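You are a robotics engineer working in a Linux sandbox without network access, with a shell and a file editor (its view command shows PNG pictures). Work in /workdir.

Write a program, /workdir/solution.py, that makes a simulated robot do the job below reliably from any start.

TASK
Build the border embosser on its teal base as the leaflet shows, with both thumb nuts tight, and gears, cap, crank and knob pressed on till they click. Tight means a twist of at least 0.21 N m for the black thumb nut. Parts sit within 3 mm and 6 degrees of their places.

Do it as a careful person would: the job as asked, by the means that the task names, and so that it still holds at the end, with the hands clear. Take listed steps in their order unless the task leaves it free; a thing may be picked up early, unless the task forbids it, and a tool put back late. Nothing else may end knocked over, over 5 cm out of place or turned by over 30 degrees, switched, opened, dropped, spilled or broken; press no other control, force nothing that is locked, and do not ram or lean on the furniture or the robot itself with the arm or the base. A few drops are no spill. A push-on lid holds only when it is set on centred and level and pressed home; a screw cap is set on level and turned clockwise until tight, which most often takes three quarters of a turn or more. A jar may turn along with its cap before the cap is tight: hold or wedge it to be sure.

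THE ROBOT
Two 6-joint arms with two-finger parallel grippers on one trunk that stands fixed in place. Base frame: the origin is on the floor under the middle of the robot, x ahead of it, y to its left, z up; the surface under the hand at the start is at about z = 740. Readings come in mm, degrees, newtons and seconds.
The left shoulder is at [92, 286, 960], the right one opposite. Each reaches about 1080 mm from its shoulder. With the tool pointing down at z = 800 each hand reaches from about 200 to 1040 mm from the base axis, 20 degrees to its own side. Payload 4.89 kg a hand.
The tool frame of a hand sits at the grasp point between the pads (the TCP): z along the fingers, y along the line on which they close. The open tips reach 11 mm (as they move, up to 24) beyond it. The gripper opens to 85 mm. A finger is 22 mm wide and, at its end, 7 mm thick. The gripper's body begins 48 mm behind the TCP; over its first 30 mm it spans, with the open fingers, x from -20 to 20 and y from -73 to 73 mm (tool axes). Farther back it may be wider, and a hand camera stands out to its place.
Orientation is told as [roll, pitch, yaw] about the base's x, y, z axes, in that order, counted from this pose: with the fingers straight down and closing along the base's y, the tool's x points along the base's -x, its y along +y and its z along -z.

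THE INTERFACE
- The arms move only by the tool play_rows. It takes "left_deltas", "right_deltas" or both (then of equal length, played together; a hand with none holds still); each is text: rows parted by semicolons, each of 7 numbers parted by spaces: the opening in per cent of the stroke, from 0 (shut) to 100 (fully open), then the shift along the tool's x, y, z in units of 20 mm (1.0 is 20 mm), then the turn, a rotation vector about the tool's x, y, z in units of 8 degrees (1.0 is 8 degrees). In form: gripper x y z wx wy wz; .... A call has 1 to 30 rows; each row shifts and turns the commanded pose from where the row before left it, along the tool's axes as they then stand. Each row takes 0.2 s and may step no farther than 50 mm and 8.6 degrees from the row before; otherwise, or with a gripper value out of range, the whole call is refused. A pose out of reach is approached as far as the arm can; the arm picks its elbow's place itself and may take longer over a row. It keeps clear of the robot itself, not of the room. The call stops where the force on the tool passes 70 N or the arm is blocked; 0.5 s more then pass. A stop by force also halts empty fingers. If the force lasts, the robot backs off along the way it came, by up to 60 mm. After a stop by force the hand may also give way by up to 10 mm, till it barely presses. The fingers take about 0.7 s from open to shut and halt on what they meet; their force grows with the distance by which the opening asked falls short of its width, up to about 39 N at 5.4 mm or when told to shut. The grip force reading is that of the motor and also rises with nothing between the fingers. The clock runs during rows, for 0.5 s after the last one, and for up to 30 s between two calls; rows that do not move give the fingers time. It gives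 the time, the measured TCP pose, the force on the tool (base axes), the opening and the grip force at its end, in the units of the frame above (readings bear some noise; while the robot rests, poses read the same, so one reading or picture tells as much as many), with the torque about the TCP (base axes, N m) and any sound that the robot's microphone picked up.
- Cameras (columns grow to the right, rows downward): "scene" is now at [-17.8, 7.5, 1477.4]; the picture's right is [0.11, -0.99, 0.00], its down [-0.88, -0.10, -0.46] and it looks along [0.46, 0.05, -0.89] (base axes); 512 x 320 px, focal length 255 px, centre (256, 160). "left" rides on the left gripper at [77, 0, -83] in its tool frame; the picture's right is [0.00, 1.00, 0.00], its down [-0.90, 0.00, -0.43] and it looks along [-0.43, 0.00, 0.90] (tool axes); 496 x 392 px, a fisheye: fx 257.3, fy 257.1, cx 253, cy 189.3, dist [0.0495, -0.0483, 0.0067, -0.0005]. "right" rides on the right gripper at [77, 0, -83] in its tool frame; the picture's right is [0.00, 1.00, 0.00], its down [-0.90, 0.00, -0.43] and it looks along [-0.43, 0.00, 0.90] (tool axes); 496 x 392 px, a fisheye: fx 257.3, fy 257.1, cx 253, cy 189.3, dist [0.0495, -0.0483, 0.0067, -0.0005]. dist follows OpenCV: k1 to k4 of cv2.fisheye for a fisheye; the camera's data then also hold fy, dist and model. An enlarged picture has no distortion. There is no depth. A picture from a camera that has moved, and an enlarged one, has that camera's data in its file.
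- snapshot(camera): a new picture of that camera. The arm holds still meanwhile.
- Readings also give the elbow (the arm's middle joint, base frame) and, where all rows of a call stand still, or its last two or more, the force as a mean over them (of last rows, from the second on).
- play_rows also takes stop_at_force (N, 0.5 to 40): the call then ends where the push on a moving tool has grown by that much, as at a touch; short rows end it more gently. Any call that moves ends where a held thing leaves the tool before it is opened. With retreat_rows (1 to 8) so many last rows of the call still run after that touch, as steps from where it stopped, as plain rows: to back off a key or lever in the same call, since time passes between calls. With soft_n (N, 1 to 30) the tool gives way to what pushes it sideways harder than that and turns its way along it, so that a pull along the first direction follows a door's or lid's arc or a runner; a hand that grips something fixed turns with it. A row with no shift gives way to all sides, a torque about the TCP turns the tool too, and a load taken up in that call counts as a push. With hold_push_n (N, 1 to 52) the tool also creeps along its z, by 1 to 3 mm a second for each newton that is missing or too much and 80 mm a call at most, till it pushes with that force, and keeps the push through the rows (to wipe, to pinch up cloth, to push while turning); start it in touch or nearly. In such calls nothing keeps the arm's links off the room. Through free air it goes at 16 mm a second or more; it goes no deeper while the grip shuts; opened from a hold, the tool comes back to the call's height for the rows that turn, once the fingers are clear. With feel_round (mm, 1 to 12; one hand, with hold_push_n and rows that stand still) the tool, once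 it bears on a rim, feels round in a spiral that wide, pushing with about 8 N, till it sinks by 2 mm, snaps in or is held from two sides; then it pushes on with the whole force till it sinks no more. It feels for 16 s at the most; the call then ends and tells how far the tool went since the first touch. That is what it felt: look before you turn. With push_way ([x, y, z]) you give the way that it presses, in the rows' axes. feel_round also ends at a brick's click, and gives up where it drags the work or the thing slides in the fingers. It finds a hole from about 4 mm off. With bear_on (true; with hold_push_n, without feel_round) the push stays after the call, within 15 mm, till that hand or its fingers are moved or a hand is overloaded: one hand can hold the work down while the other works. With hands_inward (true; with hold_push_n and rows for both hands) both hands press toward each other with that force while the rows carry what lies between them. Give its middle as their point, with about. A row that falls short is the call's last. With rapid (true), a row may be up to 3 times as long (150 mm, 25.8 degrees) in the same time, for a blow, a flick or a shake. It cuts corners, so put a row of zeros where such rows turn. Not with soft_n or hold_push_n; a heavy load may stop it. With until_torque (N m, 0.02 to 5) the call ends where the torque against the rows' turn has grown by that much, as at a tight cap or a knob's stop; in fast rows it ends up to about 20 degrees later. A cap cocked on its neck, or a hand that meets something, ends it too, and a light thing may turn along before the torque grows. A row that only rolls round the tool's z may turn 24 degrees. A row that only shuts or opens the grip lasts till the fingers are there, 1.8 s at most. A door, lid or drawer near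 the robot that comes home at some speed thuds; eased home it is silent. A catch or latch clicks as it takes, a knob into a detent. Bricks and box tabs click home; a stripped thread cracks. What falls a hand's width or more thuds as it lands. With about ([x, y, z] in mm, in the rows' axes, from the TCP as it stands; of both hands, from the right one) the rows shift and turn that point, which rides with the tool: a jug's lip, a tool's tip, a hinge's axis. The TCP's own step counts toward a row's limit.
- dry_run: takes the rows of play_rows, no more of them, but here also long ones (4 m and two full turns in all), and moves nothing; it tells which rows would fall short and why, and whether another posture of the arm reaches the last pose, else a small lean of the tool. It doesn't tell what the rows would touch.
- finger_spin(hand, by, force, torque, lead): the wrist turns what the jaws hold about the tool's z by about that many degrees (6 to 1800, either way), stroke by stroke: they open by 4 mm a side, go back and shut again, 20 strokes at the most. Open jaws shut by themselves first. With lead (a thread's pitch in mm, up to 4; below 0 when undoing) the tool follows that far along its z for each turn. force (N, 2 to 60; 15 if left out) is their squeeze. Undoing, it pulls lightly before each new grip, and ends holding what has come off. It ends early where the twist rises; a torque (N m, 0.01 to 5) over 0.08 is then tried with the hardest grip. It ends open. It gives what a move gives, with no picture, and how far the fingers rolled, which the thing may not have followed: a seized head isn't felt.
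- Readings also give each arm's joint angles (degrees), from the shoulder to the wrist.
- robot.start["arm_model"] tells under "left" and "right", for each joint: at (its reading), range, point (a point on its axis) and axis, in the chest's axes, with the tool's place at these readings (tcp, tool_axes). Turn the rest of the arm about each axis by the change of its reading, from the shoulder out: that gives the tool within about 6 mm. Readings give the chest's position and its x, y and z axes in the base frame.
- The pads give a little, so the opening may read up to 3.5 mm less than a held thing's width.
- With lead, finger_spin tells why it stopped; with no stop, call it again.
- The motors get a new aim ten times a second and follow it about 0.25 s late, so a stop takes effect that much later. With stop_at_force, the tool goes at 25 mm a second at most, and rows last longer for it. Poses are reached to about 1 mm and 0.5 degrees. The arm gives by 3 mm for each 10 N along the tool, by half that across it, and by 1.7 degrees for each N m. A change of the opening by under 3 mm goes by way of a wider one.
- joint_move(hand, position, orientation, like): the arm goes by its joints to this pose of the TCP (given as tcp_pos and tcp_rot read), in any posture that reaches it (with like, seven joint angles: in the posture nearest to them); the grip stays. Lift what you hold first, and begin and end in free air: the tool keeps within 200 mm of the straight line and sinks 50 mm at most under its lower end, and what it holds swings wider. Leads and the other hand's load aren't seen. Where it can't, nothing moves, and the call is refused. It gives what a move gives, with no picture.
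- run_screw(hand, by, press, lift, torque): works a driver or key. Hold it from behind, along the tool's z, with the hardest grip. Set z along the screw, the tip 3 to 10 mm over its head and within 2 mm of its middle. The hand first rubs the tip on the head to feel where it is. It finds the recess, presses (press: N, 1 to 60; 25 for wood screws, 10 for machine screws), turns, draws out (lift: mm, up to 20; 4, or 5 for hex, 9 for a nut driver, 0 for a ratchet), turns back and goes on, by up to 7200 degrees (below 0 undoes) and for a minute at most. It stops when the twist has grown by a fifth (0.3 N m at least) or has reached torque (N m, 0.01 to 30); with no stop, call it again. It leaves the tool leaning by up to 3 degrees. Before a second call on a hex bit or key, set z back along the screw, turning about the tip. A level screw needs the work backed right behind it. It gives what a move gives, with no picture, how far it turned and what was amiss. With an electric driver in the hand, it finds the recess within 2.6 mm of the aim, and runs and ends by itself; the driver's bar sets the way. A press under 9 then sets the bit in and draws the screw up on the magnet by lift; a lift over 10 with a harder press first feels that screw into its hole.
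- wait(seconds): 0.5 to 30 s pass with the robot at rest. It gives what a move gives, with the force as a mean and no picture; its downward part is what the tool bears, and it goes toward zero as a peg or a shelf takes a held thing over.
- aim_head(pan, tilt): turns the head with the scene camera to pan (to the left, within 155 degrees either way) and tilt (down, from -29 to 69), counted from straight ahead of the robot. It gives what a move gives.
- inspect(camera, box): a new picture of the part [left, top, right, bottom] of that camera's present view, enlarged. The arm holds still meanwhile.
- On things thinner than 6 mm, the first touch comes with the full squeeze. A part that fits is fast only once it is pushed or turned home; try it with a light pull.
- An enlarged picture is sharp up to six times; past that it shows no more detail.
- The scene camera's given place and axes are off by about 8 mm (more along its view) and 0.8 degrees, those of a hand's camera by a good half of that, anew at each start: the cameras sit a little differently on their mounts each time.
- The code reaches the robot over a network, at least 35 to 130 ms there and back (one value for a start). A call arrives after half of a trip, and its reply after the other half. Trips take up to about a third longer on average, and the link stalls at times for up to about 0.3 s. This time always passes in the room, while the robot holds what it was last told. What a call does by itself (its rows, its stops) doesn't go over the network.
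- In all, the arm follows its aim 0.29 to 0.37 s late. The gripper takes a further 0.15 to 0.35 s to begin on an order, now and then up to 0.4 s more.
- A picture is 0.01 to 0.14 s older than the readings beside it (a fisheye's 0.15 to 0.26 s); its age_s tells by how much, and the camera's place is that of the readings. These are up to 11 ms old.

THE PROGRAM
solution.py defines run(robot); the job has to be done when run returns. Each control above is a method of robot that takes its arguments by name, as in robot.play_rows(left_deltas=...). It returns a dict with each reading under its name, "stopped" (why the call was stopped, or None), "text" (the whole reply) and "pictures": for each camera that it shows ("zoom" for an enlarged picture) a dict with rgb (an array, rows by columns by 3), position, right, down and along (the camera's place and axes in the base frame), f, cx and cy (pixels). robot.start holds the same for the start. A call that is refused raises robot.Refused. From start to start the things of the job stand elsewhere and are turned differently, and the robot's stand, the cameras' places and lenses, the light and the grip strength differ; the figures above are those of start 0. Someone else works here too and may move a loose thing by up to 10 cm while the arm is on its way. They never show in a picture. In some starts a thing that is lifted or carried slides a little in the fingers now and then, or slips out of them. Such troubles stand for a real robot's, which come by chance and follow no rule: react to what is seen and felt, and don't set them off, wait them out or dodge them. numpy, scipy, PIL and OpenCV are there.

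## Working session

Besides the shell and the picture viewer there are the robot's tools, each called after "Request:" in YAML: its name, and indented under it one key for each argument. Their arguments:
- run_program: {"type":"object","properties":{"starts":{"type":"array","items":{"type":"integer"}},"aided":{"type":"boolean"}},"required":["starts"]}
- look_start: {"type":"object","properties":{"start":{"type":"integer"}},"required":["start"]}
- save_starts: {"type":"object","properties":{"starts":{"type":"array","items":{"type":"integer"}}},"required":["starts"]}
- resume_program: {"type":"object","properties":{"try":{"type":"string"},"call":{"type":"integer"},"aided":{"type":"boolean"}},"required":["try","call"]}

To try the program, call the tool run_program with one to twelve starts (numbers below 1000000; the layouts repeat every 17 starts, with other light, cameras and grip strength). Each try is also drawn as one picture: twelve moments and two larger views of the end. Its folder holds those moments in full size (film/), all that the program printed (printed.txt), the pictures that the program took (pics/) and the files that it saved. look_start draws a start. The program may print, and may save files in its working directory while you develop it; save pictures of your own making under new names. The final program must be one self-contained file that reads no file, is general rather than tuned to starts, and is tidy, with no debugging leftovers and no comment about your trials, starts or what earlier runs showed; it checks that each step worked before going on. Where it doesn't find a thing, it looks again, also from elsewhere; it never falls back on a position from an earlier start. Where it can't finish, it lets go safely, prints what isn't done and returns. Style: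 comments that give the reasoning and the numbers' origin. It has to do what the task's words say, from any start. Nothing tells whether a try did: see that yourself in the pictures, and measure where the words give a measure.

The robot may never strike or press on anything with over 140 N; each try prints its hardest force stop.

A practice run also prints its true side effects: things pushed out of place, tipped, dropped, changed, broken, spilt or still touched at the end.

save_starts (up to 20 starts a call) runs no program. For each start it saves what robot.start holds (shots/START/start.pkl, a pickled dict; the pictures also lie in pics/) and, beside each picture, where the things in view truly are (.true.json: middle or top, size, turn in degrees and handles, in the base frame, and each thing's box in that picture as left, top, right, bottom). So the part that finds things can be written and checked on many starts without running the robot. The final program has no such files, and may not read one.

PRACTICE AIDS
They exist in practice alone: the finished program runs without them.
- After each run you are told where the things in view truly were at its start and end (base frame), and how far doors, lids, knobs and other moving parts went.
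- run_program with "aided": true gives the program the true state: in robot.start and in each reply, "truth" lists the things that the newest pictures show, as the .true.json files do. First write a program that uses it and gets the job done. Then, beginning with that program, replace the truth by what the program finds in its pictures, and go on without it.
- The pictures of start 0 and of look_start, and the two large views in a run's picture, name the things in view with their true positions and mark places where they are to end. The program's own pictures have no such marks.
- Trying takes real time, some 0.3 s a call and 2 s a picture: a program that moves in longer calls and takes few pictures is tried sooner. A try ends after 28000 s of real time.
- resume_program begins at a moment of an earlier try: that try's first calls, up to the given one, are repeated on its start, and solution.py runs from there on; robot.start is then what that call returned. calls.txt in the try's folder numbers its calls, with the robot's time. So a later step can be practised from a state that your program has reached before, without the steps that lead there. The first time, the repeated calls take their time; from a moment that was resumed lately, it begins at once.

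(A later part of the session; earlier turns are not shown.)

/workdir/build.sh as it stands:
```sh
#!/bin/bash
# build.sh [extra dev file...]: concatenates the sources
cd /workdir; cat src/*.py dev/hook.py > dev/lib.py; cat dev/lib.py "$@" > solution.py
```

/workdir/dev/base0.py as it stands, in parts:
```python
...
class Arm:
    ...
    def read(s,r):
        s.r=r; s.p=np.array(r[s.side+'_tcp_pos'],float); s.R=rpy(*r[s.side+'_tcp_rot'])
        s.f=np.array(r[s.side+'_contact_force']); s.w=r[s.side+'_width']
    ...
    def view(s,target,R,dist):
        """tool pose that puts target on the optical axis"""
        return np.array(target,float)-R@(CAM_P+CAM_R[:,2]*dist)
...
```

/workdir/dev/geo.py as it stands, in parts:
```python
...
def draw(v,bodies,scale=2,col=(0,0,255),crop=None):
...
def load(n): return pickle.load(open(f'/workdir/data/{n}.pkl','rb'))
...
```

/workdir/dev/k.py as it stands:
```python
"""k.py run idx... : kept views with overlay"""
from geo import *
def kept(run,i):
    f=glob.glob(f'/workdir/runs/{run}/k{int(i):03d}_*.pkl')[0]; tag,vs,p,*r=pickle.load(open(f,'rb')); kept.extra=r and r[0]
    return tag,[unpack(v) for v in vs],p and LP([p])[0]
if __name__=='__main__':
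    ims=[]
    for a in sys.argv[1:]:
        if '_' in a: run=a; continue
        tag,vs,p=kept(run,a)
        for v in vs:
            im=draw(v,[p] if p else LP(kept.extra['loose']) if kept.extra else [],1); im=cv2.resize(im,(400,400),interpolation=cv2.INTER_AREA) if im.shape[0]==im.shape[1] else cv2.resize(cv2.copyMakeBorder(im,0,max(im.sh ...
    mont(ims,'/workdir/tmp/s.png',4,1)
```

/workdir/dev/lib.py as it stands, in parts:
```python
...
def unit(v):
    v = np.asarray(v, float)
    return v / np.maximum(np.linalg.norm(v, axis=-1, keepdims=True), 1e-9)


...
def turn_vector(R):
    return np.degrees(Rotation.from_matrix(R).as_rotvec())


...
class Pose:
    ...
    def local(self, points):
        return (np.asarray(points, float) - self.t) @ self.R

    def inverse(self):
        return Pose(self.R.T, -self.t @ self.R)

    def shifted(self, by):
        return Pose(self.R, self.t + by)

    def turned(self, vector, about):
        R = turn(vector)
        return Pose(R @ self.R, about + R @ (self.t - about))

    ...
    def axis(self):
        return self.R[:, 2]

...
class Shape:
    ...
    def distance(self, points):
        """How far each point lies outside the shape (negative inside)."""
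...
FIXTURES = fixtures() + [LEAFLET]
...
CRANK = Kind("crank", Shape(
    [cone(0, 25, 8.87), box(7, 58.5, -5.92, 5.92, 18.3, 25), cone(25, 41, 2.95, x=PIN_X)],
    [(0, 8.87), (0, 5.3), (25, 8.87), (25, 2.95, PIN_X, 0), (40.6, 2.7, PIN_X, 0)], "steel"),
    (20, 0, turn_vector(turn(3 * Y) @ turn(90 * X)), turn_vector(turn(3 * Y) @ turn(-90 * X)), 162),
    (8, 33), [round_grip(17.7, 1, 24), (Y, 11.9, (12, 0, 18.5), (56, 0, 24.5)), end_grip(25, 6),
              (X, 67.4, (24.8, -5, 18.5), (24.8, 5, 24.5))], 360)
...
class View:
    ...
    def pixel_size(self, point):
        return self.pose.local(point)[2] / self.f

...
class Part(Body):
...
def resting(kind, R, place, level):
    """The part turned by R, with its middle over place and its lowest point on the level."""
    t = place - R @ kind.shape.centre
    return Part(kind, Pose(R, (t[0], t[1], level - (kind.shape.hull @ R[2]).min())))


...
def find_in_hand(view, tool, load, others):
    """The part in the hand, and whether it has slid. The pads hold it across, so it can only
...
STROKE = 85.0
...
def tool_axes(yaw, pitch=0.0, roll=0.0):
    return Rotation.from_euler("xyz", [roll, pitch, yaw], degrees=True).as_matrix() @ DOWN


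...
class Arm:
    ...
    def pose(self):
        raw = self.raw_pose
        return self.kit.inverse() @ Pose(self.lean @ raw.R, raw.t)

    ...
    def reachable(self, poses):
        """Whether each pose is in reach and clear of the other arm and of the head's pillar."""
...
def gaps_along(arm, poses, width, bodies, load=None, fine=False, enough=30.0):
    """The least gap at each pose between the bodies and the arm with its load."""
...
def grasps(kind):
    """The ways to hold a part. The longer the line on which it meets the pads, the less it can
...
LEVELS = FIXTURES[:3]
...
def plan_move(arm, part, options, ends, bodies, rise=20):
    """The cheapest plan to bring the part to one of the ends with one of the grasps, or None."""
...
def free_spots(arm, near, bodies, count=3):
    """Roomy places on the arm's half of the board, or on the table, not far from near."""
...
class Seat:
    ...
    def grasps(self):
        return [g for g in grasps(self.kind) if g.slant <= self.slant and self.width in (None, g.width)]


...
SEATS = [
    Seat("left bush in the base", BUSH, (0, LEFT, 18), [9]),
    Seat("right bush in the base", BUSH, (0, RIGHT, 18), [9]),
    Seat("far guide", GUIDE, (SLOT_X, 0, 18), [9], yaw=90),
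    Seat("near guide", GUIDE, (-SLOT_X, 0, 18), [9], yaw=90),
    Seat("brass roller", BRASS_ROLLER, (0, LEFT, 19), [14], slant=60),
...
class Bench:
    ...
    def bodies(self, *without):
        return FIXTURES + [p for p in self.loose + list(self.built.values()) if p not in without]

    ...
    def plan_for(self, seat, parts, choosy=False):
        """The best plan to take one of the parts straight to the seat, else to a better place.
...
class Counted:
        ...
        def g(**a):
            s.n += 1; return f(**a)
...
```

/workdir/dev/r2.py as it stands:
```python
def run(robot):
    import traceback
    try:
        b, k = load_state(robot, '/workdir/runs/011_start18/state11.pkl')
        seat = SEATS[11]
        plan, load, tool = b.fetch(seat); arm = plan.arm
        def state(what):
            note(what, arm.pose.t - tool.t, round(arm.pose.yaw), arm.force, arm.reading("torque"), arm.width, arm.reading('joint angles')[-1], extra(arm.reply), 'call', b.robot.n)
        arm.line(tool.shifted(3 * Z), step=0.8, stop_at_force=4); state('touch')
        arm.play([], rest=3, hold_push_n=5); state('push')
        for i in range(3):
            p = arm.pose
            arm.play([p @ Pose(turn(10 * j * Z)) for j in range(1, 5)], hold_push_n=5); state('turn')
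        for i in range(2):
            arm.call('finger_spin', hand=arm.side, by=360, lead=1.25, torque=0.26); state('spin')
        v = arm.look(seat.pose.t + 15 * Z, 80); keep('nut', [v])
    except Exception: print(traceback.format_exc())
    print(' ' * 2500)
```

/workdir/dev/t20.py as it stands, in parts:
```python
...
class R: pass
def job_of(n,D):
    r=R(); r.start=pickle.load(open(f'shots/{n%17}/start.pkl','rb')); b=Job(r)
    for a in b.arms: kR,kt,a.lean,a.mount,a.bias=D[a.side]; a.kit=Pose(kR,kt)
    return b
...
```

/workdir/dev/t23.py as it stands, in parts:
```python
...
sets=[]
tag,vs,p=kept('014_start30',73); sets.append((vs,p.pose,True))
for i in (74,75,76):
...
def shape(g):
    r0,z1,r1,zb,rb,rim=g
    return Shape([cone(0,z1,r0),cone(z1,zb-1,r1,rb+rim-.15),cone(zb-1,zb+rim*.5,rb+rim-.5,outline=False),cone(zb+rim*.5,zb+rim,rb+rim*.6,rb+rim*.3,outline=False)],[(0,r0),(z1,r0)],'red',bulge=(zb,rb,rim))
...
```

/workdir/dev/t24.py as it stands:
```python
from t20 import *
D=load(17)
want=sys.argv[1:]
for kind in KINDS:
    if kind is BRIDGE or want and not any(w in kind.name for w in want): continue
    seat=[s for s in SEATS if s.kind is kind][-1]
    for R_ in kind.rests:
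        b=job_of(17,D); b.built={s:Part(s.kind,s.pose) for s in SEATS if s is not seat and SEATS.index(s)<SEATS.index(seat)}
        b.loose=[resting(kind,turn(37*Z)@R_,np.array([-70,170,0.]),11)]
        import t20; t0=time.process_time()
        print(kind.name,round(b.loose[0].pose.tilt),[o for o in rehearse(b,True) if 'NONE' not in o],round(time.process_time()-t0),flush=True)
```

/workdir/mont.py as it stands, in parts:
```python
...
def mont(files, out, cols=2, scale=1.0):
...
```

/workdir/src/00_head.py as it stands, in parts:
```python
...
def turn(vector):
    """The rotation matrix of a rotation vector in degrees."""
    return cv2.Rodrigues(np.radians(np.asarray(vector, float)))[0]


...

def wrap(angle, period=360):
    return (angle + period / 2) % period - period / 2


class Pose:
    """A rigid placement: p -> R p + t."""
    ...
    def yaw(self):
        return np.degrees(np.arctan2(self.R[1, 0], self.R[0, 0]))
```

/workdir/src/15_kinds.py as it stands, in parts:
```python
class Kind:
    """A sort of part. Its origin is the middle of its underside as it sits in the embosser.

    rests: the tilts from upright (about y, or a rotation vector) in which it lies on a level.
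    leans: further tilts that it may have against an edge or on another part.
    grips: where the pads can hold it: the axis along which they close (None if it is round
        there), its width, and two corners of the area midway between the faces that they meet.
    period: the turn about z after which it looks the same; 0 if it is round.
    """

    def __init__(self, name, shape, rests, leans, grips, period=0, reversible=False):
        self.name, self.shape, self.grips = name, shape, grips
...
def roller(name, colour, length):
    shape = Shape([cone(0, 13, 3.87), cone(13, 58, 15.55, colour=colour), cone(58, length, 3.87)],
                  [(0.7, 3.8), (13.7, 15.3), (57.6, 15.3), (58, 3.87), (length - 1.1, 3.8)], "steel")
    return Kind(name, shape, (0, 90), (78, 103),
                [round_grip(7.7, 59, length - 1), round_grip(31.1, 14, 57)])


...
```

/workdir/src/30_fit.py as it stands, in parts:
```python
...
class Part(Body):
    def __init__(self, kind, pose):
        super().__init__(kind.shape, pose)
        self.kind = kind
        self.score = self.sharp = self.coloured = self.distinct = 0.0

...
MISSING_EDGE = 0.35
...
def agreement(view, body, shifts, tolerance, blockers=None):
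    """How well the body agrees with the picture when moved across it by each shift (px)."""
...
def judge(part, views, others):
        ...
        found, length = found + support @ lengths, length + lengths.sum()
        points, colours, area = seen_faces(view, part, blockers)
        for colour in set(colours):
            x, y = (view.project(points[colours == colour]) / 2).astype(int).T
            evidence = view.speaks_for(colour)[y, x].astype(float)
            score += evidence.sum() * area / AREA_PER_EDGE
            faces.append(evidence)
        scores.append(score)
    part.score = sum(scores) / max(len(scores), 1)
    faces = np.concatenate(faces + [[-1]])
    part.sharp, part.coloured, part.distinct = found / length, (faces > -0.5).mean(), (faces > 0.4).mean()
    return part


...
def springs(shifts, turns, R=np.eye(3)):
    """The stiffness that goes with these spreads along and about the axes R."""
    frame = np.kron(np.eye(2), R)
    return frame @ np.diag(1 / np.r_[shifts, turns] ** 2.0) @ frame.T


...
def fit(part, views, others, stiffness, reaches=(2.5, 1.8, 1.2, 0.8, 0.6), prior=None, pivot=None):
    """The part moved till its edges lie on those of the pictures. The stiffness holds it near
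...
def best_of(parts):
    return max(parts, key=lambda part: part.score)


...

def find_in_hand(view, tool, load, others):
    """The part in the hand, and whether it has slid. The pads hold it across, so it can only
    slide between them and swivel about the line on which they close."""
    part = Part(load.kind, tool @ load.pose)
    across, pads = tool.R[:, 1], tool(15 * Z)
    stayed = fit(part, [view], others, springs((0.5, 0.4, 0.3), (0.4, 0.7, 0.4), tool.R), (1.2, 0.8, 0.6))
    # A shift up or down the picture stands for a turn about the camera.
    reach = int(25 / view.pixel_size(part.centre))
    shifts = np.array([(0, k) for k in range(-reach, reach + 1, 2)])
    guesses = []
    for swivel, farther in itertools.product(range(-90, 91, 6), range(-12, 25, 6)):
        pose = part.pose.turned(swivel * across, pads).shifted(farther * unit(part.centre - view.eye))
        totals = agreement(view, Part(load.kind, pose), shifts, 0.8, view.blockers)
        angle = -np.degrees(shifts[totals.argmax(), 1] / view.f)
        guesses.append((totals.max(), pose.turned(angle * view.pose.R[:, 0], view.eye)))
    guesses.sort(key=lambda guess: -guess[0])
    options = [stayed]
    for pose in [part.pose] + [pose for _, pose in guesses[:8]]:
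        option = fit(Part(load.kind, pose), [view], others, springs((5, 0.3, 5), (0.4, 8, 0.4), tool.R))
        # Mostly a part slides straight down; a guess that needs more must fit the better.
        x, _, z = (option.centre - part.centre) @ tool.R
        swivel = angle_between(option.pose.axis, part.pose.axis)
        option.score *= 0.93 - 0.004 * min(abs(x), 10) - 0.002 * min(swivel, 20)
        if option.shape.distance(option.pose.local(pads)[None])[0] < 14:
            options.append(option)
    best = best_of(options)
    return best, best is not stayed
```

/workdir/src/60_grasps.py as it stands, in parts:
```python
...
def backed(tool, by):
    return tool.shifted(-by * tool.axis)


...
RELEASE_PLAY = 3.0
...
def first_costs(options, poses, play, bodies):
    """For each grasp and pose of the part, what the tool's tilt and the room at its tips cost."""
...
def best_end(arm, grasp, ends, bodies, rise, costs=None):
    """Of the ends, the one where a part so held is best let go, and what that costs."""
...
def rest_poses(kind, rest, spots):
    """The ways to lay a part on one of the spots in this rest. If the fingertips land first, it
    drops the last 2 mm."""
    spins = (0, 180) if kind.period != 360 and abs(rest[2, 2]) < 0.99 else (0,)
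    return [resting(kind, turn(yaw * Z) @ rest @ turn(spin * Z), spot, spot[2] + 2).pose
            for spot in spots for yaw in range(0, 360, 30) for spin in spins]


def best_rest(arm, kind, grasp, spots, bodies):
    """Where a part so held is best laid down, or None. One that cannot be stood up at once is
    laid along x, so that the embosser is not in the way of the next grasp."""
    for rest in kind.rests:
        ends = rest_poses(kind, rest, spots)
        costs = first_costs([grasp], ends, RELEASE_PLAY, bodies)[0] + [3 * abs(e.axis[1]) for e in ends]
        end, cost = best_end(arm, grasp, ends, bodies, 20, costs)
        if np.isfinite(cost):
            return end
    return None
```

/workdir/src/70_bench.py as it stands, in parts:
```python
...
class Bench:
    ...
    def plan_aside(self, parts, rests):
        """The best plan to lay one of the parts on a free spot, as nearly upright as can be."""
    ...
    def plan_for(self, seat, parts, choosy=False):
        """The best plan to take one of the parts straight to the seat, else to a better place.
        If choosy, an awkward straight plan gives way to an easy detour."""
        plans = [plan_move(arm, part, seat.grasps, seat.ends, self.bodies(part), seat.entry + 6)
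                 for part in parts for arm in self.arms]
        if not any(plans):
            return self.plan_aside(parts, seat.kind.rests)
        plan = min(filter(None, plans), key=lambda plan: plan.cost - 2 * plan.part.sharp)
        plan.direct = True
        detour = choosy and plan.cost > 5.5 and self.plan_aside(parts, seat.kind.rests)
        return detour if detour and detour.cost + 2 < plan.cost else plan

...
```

```bash
cd /workdir && export OMP_NUM_THREADS=1 && python - <<'E'
p='src/60_grasps.py'; s=open(p).read()
a=s.index("def best_rest(")
s=s[:a]+'''def best_rest(arm, kind, grasp, spots, bodies):
    """Where a part so held is best laid down, or None. One that is left lying will next be
    taken with the hand leaning toward its top, so there has to be room for that."""
    for rest in kind.rests:
        ends = rest_poses(kind, rest, spots)
        costs = first_costs([grasp], ends, RELEASE_PLAY, bodies)[0]
        if 25 < ends[0].tilt < 170:
            later = [backed(Pose(turn(heading(end.axis) * Z) @ tool_axes(0, 50), end(kind.shape.centre)), by)
                     for end in ends for by in (55, 90)]
            room = arm.reachable(later)[0] & (gaps_along(arm, later, 40, bodies) > 8)
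            costs += 5 * ~room.reshape(-1, 2).all(1)
        end, cost = best_end(arm, grasp, ends, bodies, 20, costs)
        if np.isfinite(cost):
            return end
    return None


'''
open(p,'w').write(s)
p='src/00_head.py'; s=open(p).read()
s=s.replace('''def wrap(angle''','''def heading(v):
    return np.degrees(np.arctan2(v[1], v[0]))


def wrap(angle''').replace('''        return np.degrees(np.arctan2(self.R[1, 0], self.R[0, 0]))
''','''        return heading(self.R[:, 0])
''')
open(p,'w').write(s)
E
./build.sh; (python dev/t24.py bush guide spacer knob > tmp/a.txt 2>&1 & python dev/t24.py nut orange cap crank  > tmp/b.txt 2>&1; wait; cat tmp/a.txt tmp/b.txt | sed "s/ASIDE //g; s/'//g; s/thumb //g; s/orange //g; s/ p5//g" | grep -v '^[a-z ]* 0 ' | sed -E 's/(\[|, )(bush|guide|spacer|knob|nut|gear|cap|crank) /\1/g')
```

```text
bush 63 [l t63 w20.8 z5.5 s30 c3.2 ->t0, r t0 w20.8 z10.5 s0 c3.0] 2
bush 90 [l t90 w20.8 z1.6 s45 c4.6 ->t0, r t0 w20.8 z10.5 s0 c3.0] 2
bush 180 [l t180 w11.7 z-36.8 s120 c5.0 ->t90, l t90 w20.8 z1.6 s45 c4.6 ->t0, r t0 w20.8 z10.5 s0 c3.0] 2
guide 90 [l t90 w29.8 z11.1 s90 c1.2 ->t90, l t90 w29.8 z12.8 s45 c4.0 ->t0, l t0 w11.9 z24.4 s0 c1.0] 4
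guide 90 [l t90 w11.9 z26.1 s45 c3.7 ->t0, r t0 w11.9 z24.4 s0 c0.9] 2
guide 180 [r t180 w11.9 z-28.6 s135 c3.5 ->t90, l t90 w11.9 z26.1 s45 c3.6 ->t0, r t0 w29.8 z19.6 s0 c1.0] 6
spacer 90 [r t90 w17.7 z16.8 s45 c4.1 ->t0, r t0 w17.7 z13.8 s0 c1.3] 2
knob 86 [l t86 w21.9 z17.6 s45 c4.2 ->t0, l t0 w21.9 z23.5 s0 c1.6] 2
knob 180 [r t180 w17.8 z-23.8 s135 c4.0 ->t86, l t86 w21.9 z17.6 s45 c4.1 ->t0, r t0 w21.9 z23.5 s0 c1.6] 2
nut 44 [l t44 w28.3 z7.2 s0 c2.8] 0
nut 90 [l t90 w28.3 z1.6 s45 c4.1 ->t0, r t0 w28.3 z6.6 s0 c1.4] 2
nut 180 [r t180 w28.3 z-32.2 s135 c4.6 ->t90, l t90 w28.3 z1.6 s45 c4.0 ->t0, r t0 w28.3 z6.6 s0 c1.4] 2
gear 90 [l t90 w34.6 z-0.3 s45 c5.0 ->t0, r t0 w17.6 z10.5 s0 c2.3] 1
gear 147 [r t147 w34.6 z-30.6 s120 c2.7 ->t90, r t90 w34.6 z-0.3 s45 c4.9 ->t0, r t0 w17.6 z10.5 s0 c2.3] 2
gear 180 [r t180 w34.6 z-33.1 s135 c4.4 ->t90, l t90 w34.6 z-0.3 s45 c4.9 ->t0, r t0 w17.6 z10.5 s0 c2.3] 2
cap 90 [l t90 w15.8 z1.0 s30 c6.3 ->t0, l t0 w15.8 z3.5 s0 c2.2] 1
cap 180 [l t180 w15.8 z-35.2 s120 c5.5 ->t90, l t90 w15.8 z-0.9 s45 c6.4 ->t0, l t0 w15.8 z3.5 s0 c2.2] 2
crank 20 [l t20 w17.7 z7.4 s0 c2.3] 4
crank 90 [r t90 w25 z-11.3 s90 c1.7 ->t90, r t90 w67.4 z12.1 s45 c4.8 ->t20, l t20 w17.7 z7.4 s0 c2.5] 3
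crank 90 [r t90 w25 z-11.3 s90 c1.7 ->t90, r t90 w25 z-11.3 s90 c1.7 ->t90, r t90 w25 z-11.3 s90 c1.7 ->t90, r t90 w25 z-11.3 s90 c1.7 ->t90, r t90 w25 z-11.3 s90 c1.7 ->t90] 12
crank 162 [r t162 w11.9 z-25.6 s165 c1.1 ->t162, l t162 w17.7 z-28.9 s135 c6.1 ->t90, r t90 w67.4 z7.9 s45 c4.9 ->t20, l t20 w17.7 z7.4 s0 c2.3] 6
```

```bash
cd /workdir && export OMP_NUM_THREADS=1 && cat > dev/t25.py <<'E'
from t20 import *
D=load(17); b=job_of(17,D); kind=CRANK; seat=SEATS[-2]
b.built={s:Part(s.kind,s.pose) for s in SEATS[:-2]}
for side in (2,3):
  for arm,spot in ((b.arms[0],(-70,170,0.)),(b.arms[1],(-70,-170,0.))):
    row=[]
    for yaw in range(0,360,30):
        part=resting(kind,turn(yaw*Z)@kind.rests[side],np.array(spot),11); b.loose=[part]; bodies=b.bodies(part); r=[]
        for rest in kind.rests[:2]:
            pl=plan_move(arm,part,grasps(kind),rest_poses(kind,rest,free_spots(arm,part.centre,bodies)),bodies)
            r.append('%.1f'%pl.cost if pl else '-')
        row.append('%d:'%(heading(part.pose.axis)%360)+'/'.join(r))
    print(side,arm.side,' '.join(row),flush=True)
E
python dev/t25.py
```

```text
2 left 270:-/5.4 300:-/- 330:-/5.8 360:-/4.7 29:-/4.7 60:-/4.7 90:-/5.2 120:-/- 149:-/- 180:-/- 210:-/4.7 240:-/5.0
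2 right 270:-/4.8 300:-/4.7 330:-/4.7 360:-/5.7 29:-/- 60:-/- 90:-/5.5 120:-/4.7 149:-/4.8 180:-/4.6 210:-/5.0 240:-/5.0
3 left 90:-/4.8 120:-/- 149:-/- 180:-/- 209:-/5.6 240:-/4.9 270:-/5.4 300:-/- 329:-/- 360:-/5.7 30:-/4.7 59:-/4.7
3 right 90:-/5.5 120:-/4.8 149:-/4.8 180:-/4.6 209:-/5.0 240:-/5.1 270:-/4.8 300:-/4.7 329:-/4.6 360:-/4.7 30:-/- 59:-/-
```

```bash
cd /workdir && export OMP_NUM_THREADS=1 && cat > dev/t25.py <<'E'
from t20 import *
D=load(17); b=job_of(17,D); kind=CRANK; seat=SEATS[-2]
b.built={s:Part(s.kind,s.pose) for s in SEATS[:-2]}
part=resting(kind,turn(37*Z)@kind.rests[3],np.array([-70,170,0.]),11); b.loose=[part]
for k in range(2):
    pl=b.plan_for(seat,[part]); b.loose=[]
    end=best_rest(pl.arm,kind,pl.grasp,free_spots(pl.arm,part.centre,b.bodies()),b.bodies())
    part=Part(kind,end.shifted(-2*Z)); b.loose=[part]; print(pl.arm.side,part.centre,heading(end.axis),end.R[2],part.lowest)
arm=pl.arm; bodies=b.bodies(part)
G=[g for g in grasps(kind) if g.width>60 and g.slant==45]
take=first_costs(G,[part.pose],5,bodies)[:,0]
i=np.argsort(take)[:60:10]
for j in i:
    T=part.pose@G[j].tool; print(take[j].round(1),T.axis,arm.reachable([T,backed(T,70)])[0],gaps_along(arm,[T],77,LEVELS,fine=True),gaps_along(arm,[T],67,LEVELS,fine=True),gaps_along(arm,[T,backed(T,70)],77,bodies[3:],fine=True))
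E
python dev/t25.py
```

```text
right [ -50.   -140.     18.67] 120.00000000000001 [-0.05 -1.    0.  ] 11.0
right [ -50.   -140.     18.67] 120.00000000000001 [-0.05 -1.    0.  ] 11.0
1.7 [ 0.32 -0.63 -0.71] [ True  True] [6.52] [4.6] [-14.72   6.29]
inf [ 0.39 -0.59  0.71] [ True  True] [-55.01] [-55.01] [ -7.76 -39.91]
inf [ 0.39 -0.59  0.71] [ True  True] [-48.3] [-48.3] [ -5.7  -32.43]
inf [ 0.39 -0.59  0.71] [ True  True] [-54.33] [-54.33] [-15.09 -28.95]
inf [ 0.32 -0.63 -0.71] [ True  True] [1.58] [-0.34] [-14.14   6.92]
inf [ 0.32 -0.63 -0.71] [ True  True] [-5.58] [-6.94] [-13.26   8.33]
```

```bash
cd /workdir && export OMP_NUM_THREADS=1 && python - <<'E'
p='src/60_grasps.py'; s=open(p).read()
s=s.replace('''                     for end in ends for by in (55, 90)]
            room = arm.reachable(later)[0] & (gaps_along(arm, later, 40, bodies) > 8)
            costs += 5 * ~room.reshape(-1, 2).all(1)
''','''                     for end in ends for by in (25, 90)]
            gaps = gaps_along(arm, later, STROKE, [b for b in bodies if b not in LEVELS])
            costs += 5 * (1 - arm.reachable(later)[0] * gaps.clip(0) / 30).reshape(-1, 2).max(1)
''')
open(p,'w').write(s)
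E
./build.sh; (python dev/t24.py crank cap > tmp/a.txt 2>&1;  python dev/t20.py 17 24 28 22 >> tmp/a.txt 2>&1 & python dev/t20.py 20 29 31 32 33 > tmp/b.txt 2>&1; wait; cat tmp/a.txt tmp/b.txt | sed "s/ASIDE /A /g; s/'//g; s/thumb //g; s/orange //g; s/ p5//g" | grep -v '^[a-z ]* 0 ' | sed -E 's/(\[|, )(bush|guide|spacer|knob|nut|gear|cap|crank) /\1/g; s/ w[0-9.]+ z[-0-9.]+//g')
```

```text
cap 90 [A cap l t90 s30 c6.3 ->t0, l t0 s0 c2.2] 1
cap 180 [A cap l t180 s120 c5.5 ->t90, A cap l t90 s30 c5.9 ->t0, l t0 s0 c2.2] 2
crank 20 [l t20 s0 c2.3] 4
crank 90 [A crank r t90 s90 c1.7 ->t90, A crank r t90 s45 c4.8 ->t20, l t20 s0 c2.5] 3
crank 90 [A crank r t90 s90 c1.7 ->t90, A crank l t90 s90 c1.7 ->t90, A crank l t90 s45 c4.8 ->t20, l t20 s0 c2.3] 5
crank 162 [A crank r t162 s165 c1.1 ->t162, A crank l t162 s135 c6.1 ->t90, A crank l t90 s30 c5.2 ->t20, A crank l t20 s15 c1.2 ->t20, r t20 s0 c2.3] 6
17 29s A black roller r t90 s90 c1.3 ->t90 | black roller r t90 s45 c3.6 | A nut r t0 s15 c1.9 ->t0 | nut r t0 s0 c1.4 | A nut r t90 s75 c2.4 ->t44 | nut r t44 s0 c2.8
24 15s A guide l t90 s60 p2.5 c7.7 ->t0 | guide l t0 s0 c0.9 | A bush l t63 s45 c3.4 ->t0 | bush l t0 s0 c3.0 | A nut l t90 s75 c3.3 ->t44 | nut r t44 s0 c2.8
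28 18s A guide r t1 s30 c2.0 ->t0 | A guide l t0 s15 c1.3 ->t0 | guide l t0 s0 c0.9 | A spacer l t90 s45 c4.2 ->t0 | spacer l t0 s0 c1.3 | A bush r t73 s75 c1.9 ->t63 | bush r t63 s0 c6.1 | A yellow gear l t40 s15 c2.9 ->t0 | yellow gear l t0 s0 c2.3 | A cap r t180 s120 c5.5 ->t90 | A cap r t90 s30 c6.0 ->t0 | cap r t0 s0 c2.2
22 19s black roller r t90 s45 c5.0 | A spacer l t90 s45 c4.7 ->t0 | spacer l t0 s0 c1.3 | bush r t0 s0 c4.4 | A nut l t0 s15 c2.1 ->t0 | nut l t0 s0 c1.4 | A crank l t90 s90 c2.1 ->t90 | A crank r t90 s90 c1.7 ->t90 | A crank r t90 s45 c4.8 ->t20 | crank r t20 s0 c2.6
20 25s A bush r t90 s90 c3.1 ->t63 | bush r t63 s0 c6.1 | A yellow gear l t0 s15 c2.5 ->t0 | yellow gear l t0 s0 c2.4
29 16s A guide r t0 s15 c1.3 ->t0 | guide r t0 s0 c1.0 | A bush l t180 s120 c5.0 ->t90 | A bush l t90 s45 c4.8 ->t0 | bush l t0 s0 c3.0 | A nut r t90 s45 c4.2 ->t0 | nut l t0 s0 c1.4 | A knob r t0 s15 c2.1 ->t0 | knob r t0 s0 c1.6
31 17s A bush l t180 s120 c4.9 ->t90 | A bush l t90 s45 c4.6 ->t0 | bush l t0 s0 c3.0 | A gear r t26 s15 c2.5 ->t0 | gear r t0 s0 c2.3 | A knob r t86 s90 c2.7 ->t86 | A knob r t86 s45 c4.1 ->t0 | knob r t0 s0 c1.6
32 18s A guide l t0 s15 c1.2 ->t0 | guide l t0 s0 c0.9 | black roller r t90 s45 c4.9 | bush l t10 s0 c3.6 | A cap l t0 s15 c2.4 ->t0 | cap l t0 s0 c2.2 | crank r t20 s0 c4.2
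33 18s bush l t0 s0 c3.7 | bush l t0 s0 c4.0 | A crank l t90 s90 c2.2 ->t90 | A crank l t90 s45 c4.6 ->t20 | crank r t20 s0 c2.3
```

```bash
cd /workdir && export OMP_NUM_THREADS=1 && python - <<'E'
p='src/70_bench.py'; s=open(p).read()
s=s.replace('''        If choosy, an awkward straight plan gives way to an easy detour."""''','''        An awkward straight plan gives way to an easy detour: to any if choosy, else only to one
        that stands the part up."""''')
s=s.replace('''        detour = choosy and plan.cost > 5.5 and self.plan_aside(parts, seat.kind.rests)
''','''        rests = [R for R in seat.kind.rests if choosy or R[2, 2] > plan.part.pose.axis[2] + 0.2]
        detour = plan.cost > 5.5 and self.plan_aside(parts, rests)
''')
open(p,'w').write(s)
p='src/15_kinds.py'; s=open(p).read()
s=s.replace("return Kind(name, shape, (0, 90), (78, 103),","return Kind(name, shape, (90, 0), (78, 103),")
s=s.replace("in which it lies on a level.","in which it lies on a level,\n        in the order in which they are preferred for laying it down.")
open(p,'w').write(s)
E
./build.sh; cat > dev/t26.py <<'E'
from k import *
ims=[]
for run in ('014_start18','014_start30','011_start18','014_start21'):
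  for f in sorted(glob.glob(f'/workdir/runs/{run}/k*_hand.pkl')):
    i=int(os.path.basename(f)[1:4]); tag,vs,p=kept(run,i); v=vs[0]; tool=v.blockers[0].pose
    load=Part(p.kind,tool.inverse()@p.pose); t0=time.process_time()
    q,slid=find_in_hand(v,tool,load,FIXTURES[1:])
    d=tool.local(q.centre)-load.centre; sw=(turn_vector(q.pose.R@p.pose.R.T)@tool.R)[1]
    if slid or q.sharp<.6 or np.linalg.norm(d)>1:
        print(run,i,p.kind.name,slid,d,round(sw,1),round(q.sharp,2),round(time.process_time()-t0,1))
        im=cv2.resize(draw(v,[q],1),(330,330),interpolation=cv2.INTER_AREA); cv2.putText(im,f'{run} {i}',(3,12),0,.45,(255,0,0)); ims.append(im)
mont(ims,'tmp/s.png',6,1)
E
python dev/t26.py
```

```text
014_start18 18 brass roller True [-1.18  0.43 18.26] 1.3 0.89 0.4
014_start18 19 brass roller True [-0.25  0.04 15.32] 2.0 0.83 0.4
014_start18 30 spacer True [-0.16  0.31 20.34] 0.8 0.88 0.3
014_start18 31 spacer True [-6.71  0.49 18.04] -17.6 0.93 0.3
014_start30 18 brass roller True [-4.78 -0.04 10.36] 0.5 0.76 0.4
014_start30 19 brass roller True [ -1.06   0.01 -10.74] -24.2 0.66 0.4
014_start30 62 yellow gear True [-1.86  0.39  2.75] -1.3 0.87 0.4
014_start30 70 crank True [-5.6   0.11 11.74] -14.0 0.75 0.5
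014_start30 71 crank True [ 0.74  0.92 -1.65] 1.3 0.86 0.5
014_start30 74 knob False [-0.84  0.78 -0.2 ] -0.3 0.81 0.5
014_start30 75 knob False [-0.77  0.77 -0.23] -0.3 0.82 0.4
011_start18 11 guide True [0.33 0.42 1.15] -0.4 0.92 0.4
011_start18 14 guide True [ 0.38 -0.4   6.17] 2.5 0.92 0.5
011_start18 15 guide True [ 0.27 -0.17  5.13] 0.9 0.9 0.5
014_start21 19 brass roller True [ 0.76 -0.12 -3.76] 0.5 0.87 0.4
```

View /workdir/tmp/s.png

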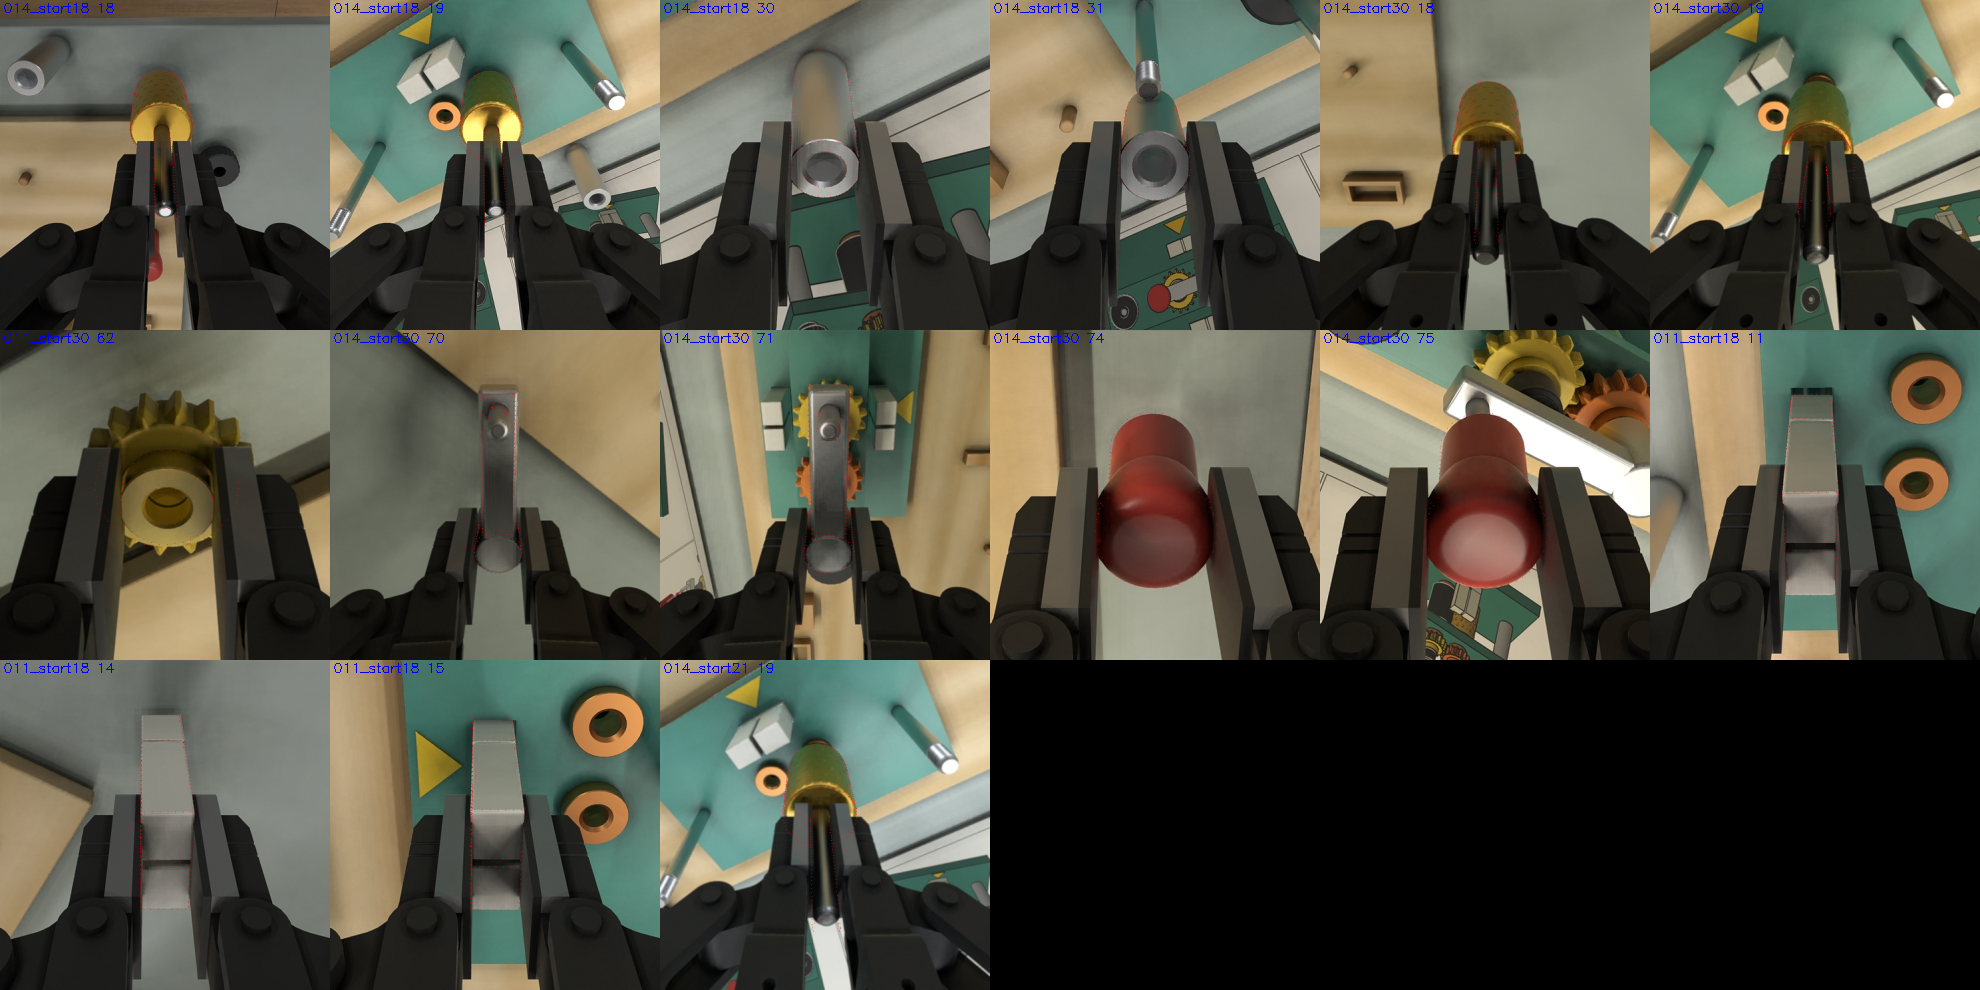

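```bash
cd /workdir && export OMP_NUM_THREADS=1 && python - <<'E'
p='src/30_fit.py'; s=open(p).read()
a=s.index("def find_in_hand(")
s=s[:a]+'''def find_in_hand(view, tool, load, others):
    """The part in the hand. The pads hold it across, so it can only slide between them and
    swivel about the line on which they close. The camera lies in that same plane and tells
    depth badly, so the plainest account is preferred: it stayed, or else it slid straight down."""
    part = Part(load.kind, tool @ load.pose)
    across, pads = tool.R[:, 1], tool(15 * Z)

    def fitted(pose, shifts, swivel, worth):
        stiffness = springs((shifts[0], 0.8, shifts[1]), (1, swivel, 1), tool.R)
        option = fit(Part(load.kind, pose), [view], others, stiffness, (1.8, 1.2, 0.8, 0.6))
        x, _, z = (option.centre - part.centre) @ tool.R
        option.score *= worth - 0.004 * min(abs(x), 10)
        option.score *= option.shape.distance(option.pose.local(pads)[None])[0] < 14
        return option

    options = [fitted(part.pose, (0.3, 0.3), 0.4, 1)]
    slid = [Part(load.kind, part.pose.shifted(-z * Z)) for z in np.arange(-14, 36, 1.5)]
    slid.sort(key=lambda guess: -agreement(view, guess, np.zeros((1, 2)), 0.8, view.blockers)[0])
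    options += [fitted(guess.pose, (0.2, 2), 0.4, 0.94) for guess in slid[:3]]
    # A shift up or down the picture stands for a turn about the camera.
    reach = int(25 / view.pixel_size(part.centre))
    shifts = np.array([(0, k) for k in range(-reach, reach + 1, 2)])
    guesses = []
    for swivel, farther in itertools.product(range(-90, 91, 6), range(-12, 25, 6)):
        pose = part.pose.turned(swivel * across, pads).shifted(farther * unit(part.centre - view.eye))
        totals = agreement(view, Part(load.kind, pose), shifts, 0.8, view.blockers)
        angle = -np.degrees(shifts[totals.argmax(), 1] / view.f)
        guesses.append((totals.max(), pose.turned(angle * view.pose.R[:, 0], view.eye)))
    guesses.sort(key=lambda guess: -guess[0])
    options += [fitted(pose, (4, 4), 8, 0.82) for pose in [part.pose] + [g[1] for g in guesses[:8]]]
    DBG[:] = options
    return best_of(options)


DBG = []

'''
open(p,'w').write(s)
E
./build.sh; cat > dev/t26.py <<'E'
from k import *
ims=[]; E=[]
for run in sys.argv[1:]:
  for f in sorted(glob.glob(f'/workdir/runs/{run}/k*_hand.pkl')):
    i=int(os.path.basename(f)[1:4]); tag,vs,p=kept(run,i); v=vs[0]; tool=v.blockers[0].pose
    load=Part(p.kind,tool.inverse()@p.pose); t0=time.process_time()
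    q=find_in_hand(v,tool,load,FIXTURES[1:])
    d=tool.local(q.centre)-load.centre; sw=(turn_vector(q.pose.R@p.pose.R.T)@tool.R)[1]
    sc=[round(max(o.score for o in g)) for g in (DBG[:1],DBG[1:4],DBG[4:])]
    if q is not DBG[0] or q.sharp<.6 or np.linalg.norm(d)>1.3 or sc[2]>.95*sc[0]:
        print(run,i,p.kind.name,d,round(sw,1),round(q.sharp,2),sc)
        im=cv2.resize(draw(v,[q],1),(330,330),interpolation=cv2.INTER_AREA); cv2.putText(im,f'{run} {i}',(3,12),0,.45,(255,0,0)); ims.append(im)
    else: E.append([*d,sw])
print(len(E),np.mean(E,0),np.std(E,0))
mont(ims,'tmp/s.png',6,1)
E
python dev/t26.py 014_start18 014_start30 011_start18 014_start21
```

```text
014_start18 18 brass roller [-0.07  0.29 18.49] -0.3 0.87 [128, 209, 160]
014_start18 19 brass roller [ 0.03  0.01 17.14] 0.5 0.86 [24, 79, 68]
014_start18 30 spacer [-0.12  0.29 19.87] 0.1 0.88 [-8, 111, 99]
014_start18 31 spacer [-7.35  0.55 18.96] -17.3 0.94 [13, 38, 84]
014_start30 19 brass roller [ -1.31  -0.02 -10.4 ] -23.9 0.67 [41, 51, 53]
014_start30 71 crank [0.08 0.83 0.2 ] 0.1 0.77 [221, 224, 215]
014_start30 75 knob [-0.08  0.69 -1.25] -0.3 0.87 [50, 51, 47]
011_start18 11 guide [0.14 0.44 1.47] -0.2 0.91 [132, 140, 123]
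011_start18 14 guide [ 0.12 -0.41  5.93] 0.5 0.84 [138, 187, 181]
011_start18 15 guide [-0.04 -0.25  5.3 ] 0.3 0.9 [148, 192, 169]
014_start21 19 brass roller [ 0.1  -0.   -2.29] 0.5 0.9 [58, 60, 52]
109 [ 0.05  0.24  0.   -0.05] [0.22 0.33 0.19 0.19]
```

```bash
cd /workdir && export OMP_NUM_THREADS=1 && python - <<'E'
p='src/30_fit.py'; s=open(p).read()
s=s.replace('''        x, _, z = (option.centre - part.centre) @ tool.R
        option.score *= worth - 0.004 * min(abs(x), 10)
''','''        # Metal mirrors the fingers and the base here, so the edges count more than the colour.
        option.score = 0.75 * option.edge_score + 0.25 * option.score
        option.score *= worth - 0.004 * min(abs((option.centre - part.centre) @ tool.R[:, 0]), 10)
''')
s=s.replace('''    part.score = sum(scores) / max(len(scores), 1)
''','''    part.score = sum(scores) / max(len(scores), 1)
    part.edge_score = (found - MISSING_EDGE * length) / max(len(scores), 1)
''').replace("self.score = self.sharp = self.coloured = self.distinct = 0.0","self.score = self.edge_score = self.sharp = self.coloured = self.distinct = 0.0")
open(p,'w').write(s)
E
./build.sh; python dev/t26.py 014_start18 014_start30 011_start18 014_start21
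```

```text
014_start18 18 brass roller [-0.07  0.29 18.49] -0.3 0.87 [58, 130, 99]
014_start18 19 brass roller [ 0.08  0.01 19.33] -0.5 0.88 [29, 100, 60]
014_start18 30 spacer [-0.12  0.29 19.87] 0.1 0.88 [2, 84, 74]
014_start18 31 spacer [-7.35  0.55 18.96] -17.3 0.94 [8, 12, 66]
014_start30 54 thumb nut [-0.28  0.28 -0.22] -0.2 0.82 [84, 81, 82]
014_start30 70 crank [-9.29  0.22 15.33] -13.3 0.74 [121, 112, 122]
014_start30 71 crank [0.08 0.83 0.2 ] 0.1 0.77 [130, 143, 139]
011_start18 11 guide [0.12 0.46 1.52] -0.2 0.91 [107, 114, 100]
011_start18 14 guide [ 0.16 -0.41  6.09] 0.6 0.85 [106, 156, 156]
011_start18 15 guide [-0.02 -0.25  5.26] 0.3 0.9 [119, 157, 139]
110 [ 0.04  0.24  0.   -0.05] [0.23 0.33 0.2  0.19]
```

```bash
cd /workdir && export OMP_NUM_THREADS=1 && python - <<'E'
p='src/30_fit.py'; s=open(p).read()
a=s.index("def find_in_hand(")
s=s[:a]+'''def find_in_hand(view, tool, tip, load, others):
    """The part in the hand. The pads hold it across, so it can only slide down between them and
    swivel about the line on which they close. The camera lies in that same plane and tells
    depth badly, so the plainest account is preferred."""
    def guess(slide, swivel):
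        pose = (tool @ load.pose).shifted(-slide * Z)
        top = np.clip(tool.local(pose(load.shape.hull))[:, 2].min(), tip - 37, tip)
        pads = tool((top + tip) / 2 * Z)
        part = Part(load.kind, pose.turned(swivel * tool.R[:, 1], pads))
        part.pivot = part.pose.local(pads)
        part.score = agreement(view, part, np.zeros((1, 2)), 1.0, view.blockers)[0] * (top < tip - 1)
        return part

    options = []
    slides, swivels = np.arange(-14, 36, 2), np.r_[-75:-30:7, -30:31:3, 37:76:7]
    for ways, across, down, swivel, worth in (
            ([(0, 0)], 0.3, 0.3, 0.4, 1),
            (itertools.product(slides, [0]), 0.2, 2, 0.4, 0.94),
            (itertools.product([0], swivels), 0.2, 0.2, 4, 0.92),
            (itertools.product(slides, swivels), 0.3, 3, 5, 0.84)):
        stiffness = springs((across, 0.8, down), (1, swivel, 1), tool.R)
        for part in sorted(itertools.starmap(guess, ways), key=lambda part: -part.score)[:4]:
            part = fit(part, [view], others, stiffness, (1.8, 1.2, 0.8, 0.6), pivot=part.pivot)
            # Metal mirrors the fingers and the base here, so edges count more than colour.
            part.score = worth * (0.75 * part.edge_score + 0.25 * part.score)
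            options.append(part)
    DBG[:] = options
    return best_of(options)


DBG = []

'''
open(p,'w').write(s)
E
./build.sh; sed -i 's/find_in_hand(v,tool,load/find_in_hand(v,tool,tip_depth(v.width),load/; s/(DBG\[:1\],DBG\[1:4\],DBG\[4:\])/(DBG[:1],DBG[1:5],DBG[5:9],DBG[9:])/; s/or sc\[2\]>.95\*sc\[0\]/or sc[3]>.95*sc[0]/; s/round(q.sharp,2),sc)/round(q.sharp,2),sc,round(time.process_time()-t0,1))/' dev/t26.py; python dev/t26.py 014_start18 014_start30 011_start18 014_start21
```

```text
014_start18 18 brass roller [-0.22  0.3  18.74] -0.3 0.87 [57, 130, 54, 117] 1.2
014_start18 19 brass roller [ 0.06  0.01 18.61] -0.0 0.87 [30, 100, 35, 89] 1.2
014_start18 30 spacer [-0.12  0.3  19.83] 0.0 0.87 [3, 84, 13, 76] 0.9
014_start18 31 spacer [-6.81  0.49 18.14] -17.5 0.94 [8, 13, 37, 69] 0.9
014_start30 18 brass roller [ 0.31  0.61 -2.98] 0.8 0.88 [104, 105, 99, 93] 1.2
014_start30 54 thumb nut [-0.6   0.27 -0.1 ] -5.4 0.93 [86, 82, 93, 85] 1.1
014_start30 70 crank [-0.08  0.4   1.47] -3.1 0.69 [121, 112, 128, 107] 1.2
014_start30 71 crank [0.04 0.89 0.02] -0.3 0.81 [130, 151, 152, 139] 1.2
011_start18 11 guide [0.11 0.46 1.56] -0.1 0.91 [104, 114, 96, 102] 1.1
011_start18 14 guide [ 0.58 -0.4   5.82] 2.3 0.92 [106, 162, 127, 163] 1.1
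011_start18 15 guide [ 0.04 -0.25  5.17] 0.3 0.9 [120, 157, 125, 143] 1.1
011_start18 43 bush [0.3  0.23 0.02] 3.1 0.94 [78, 74, 78, 72] 0.9
014_start21 15 guide [ 0.13  0.56 -0.53] -0.2 0.87 [140, 142, 140, 129] 1.1
107 [ 0.04  0.24  0.   -0.04] [0.24 0.34 0.2  0.2 ]
```

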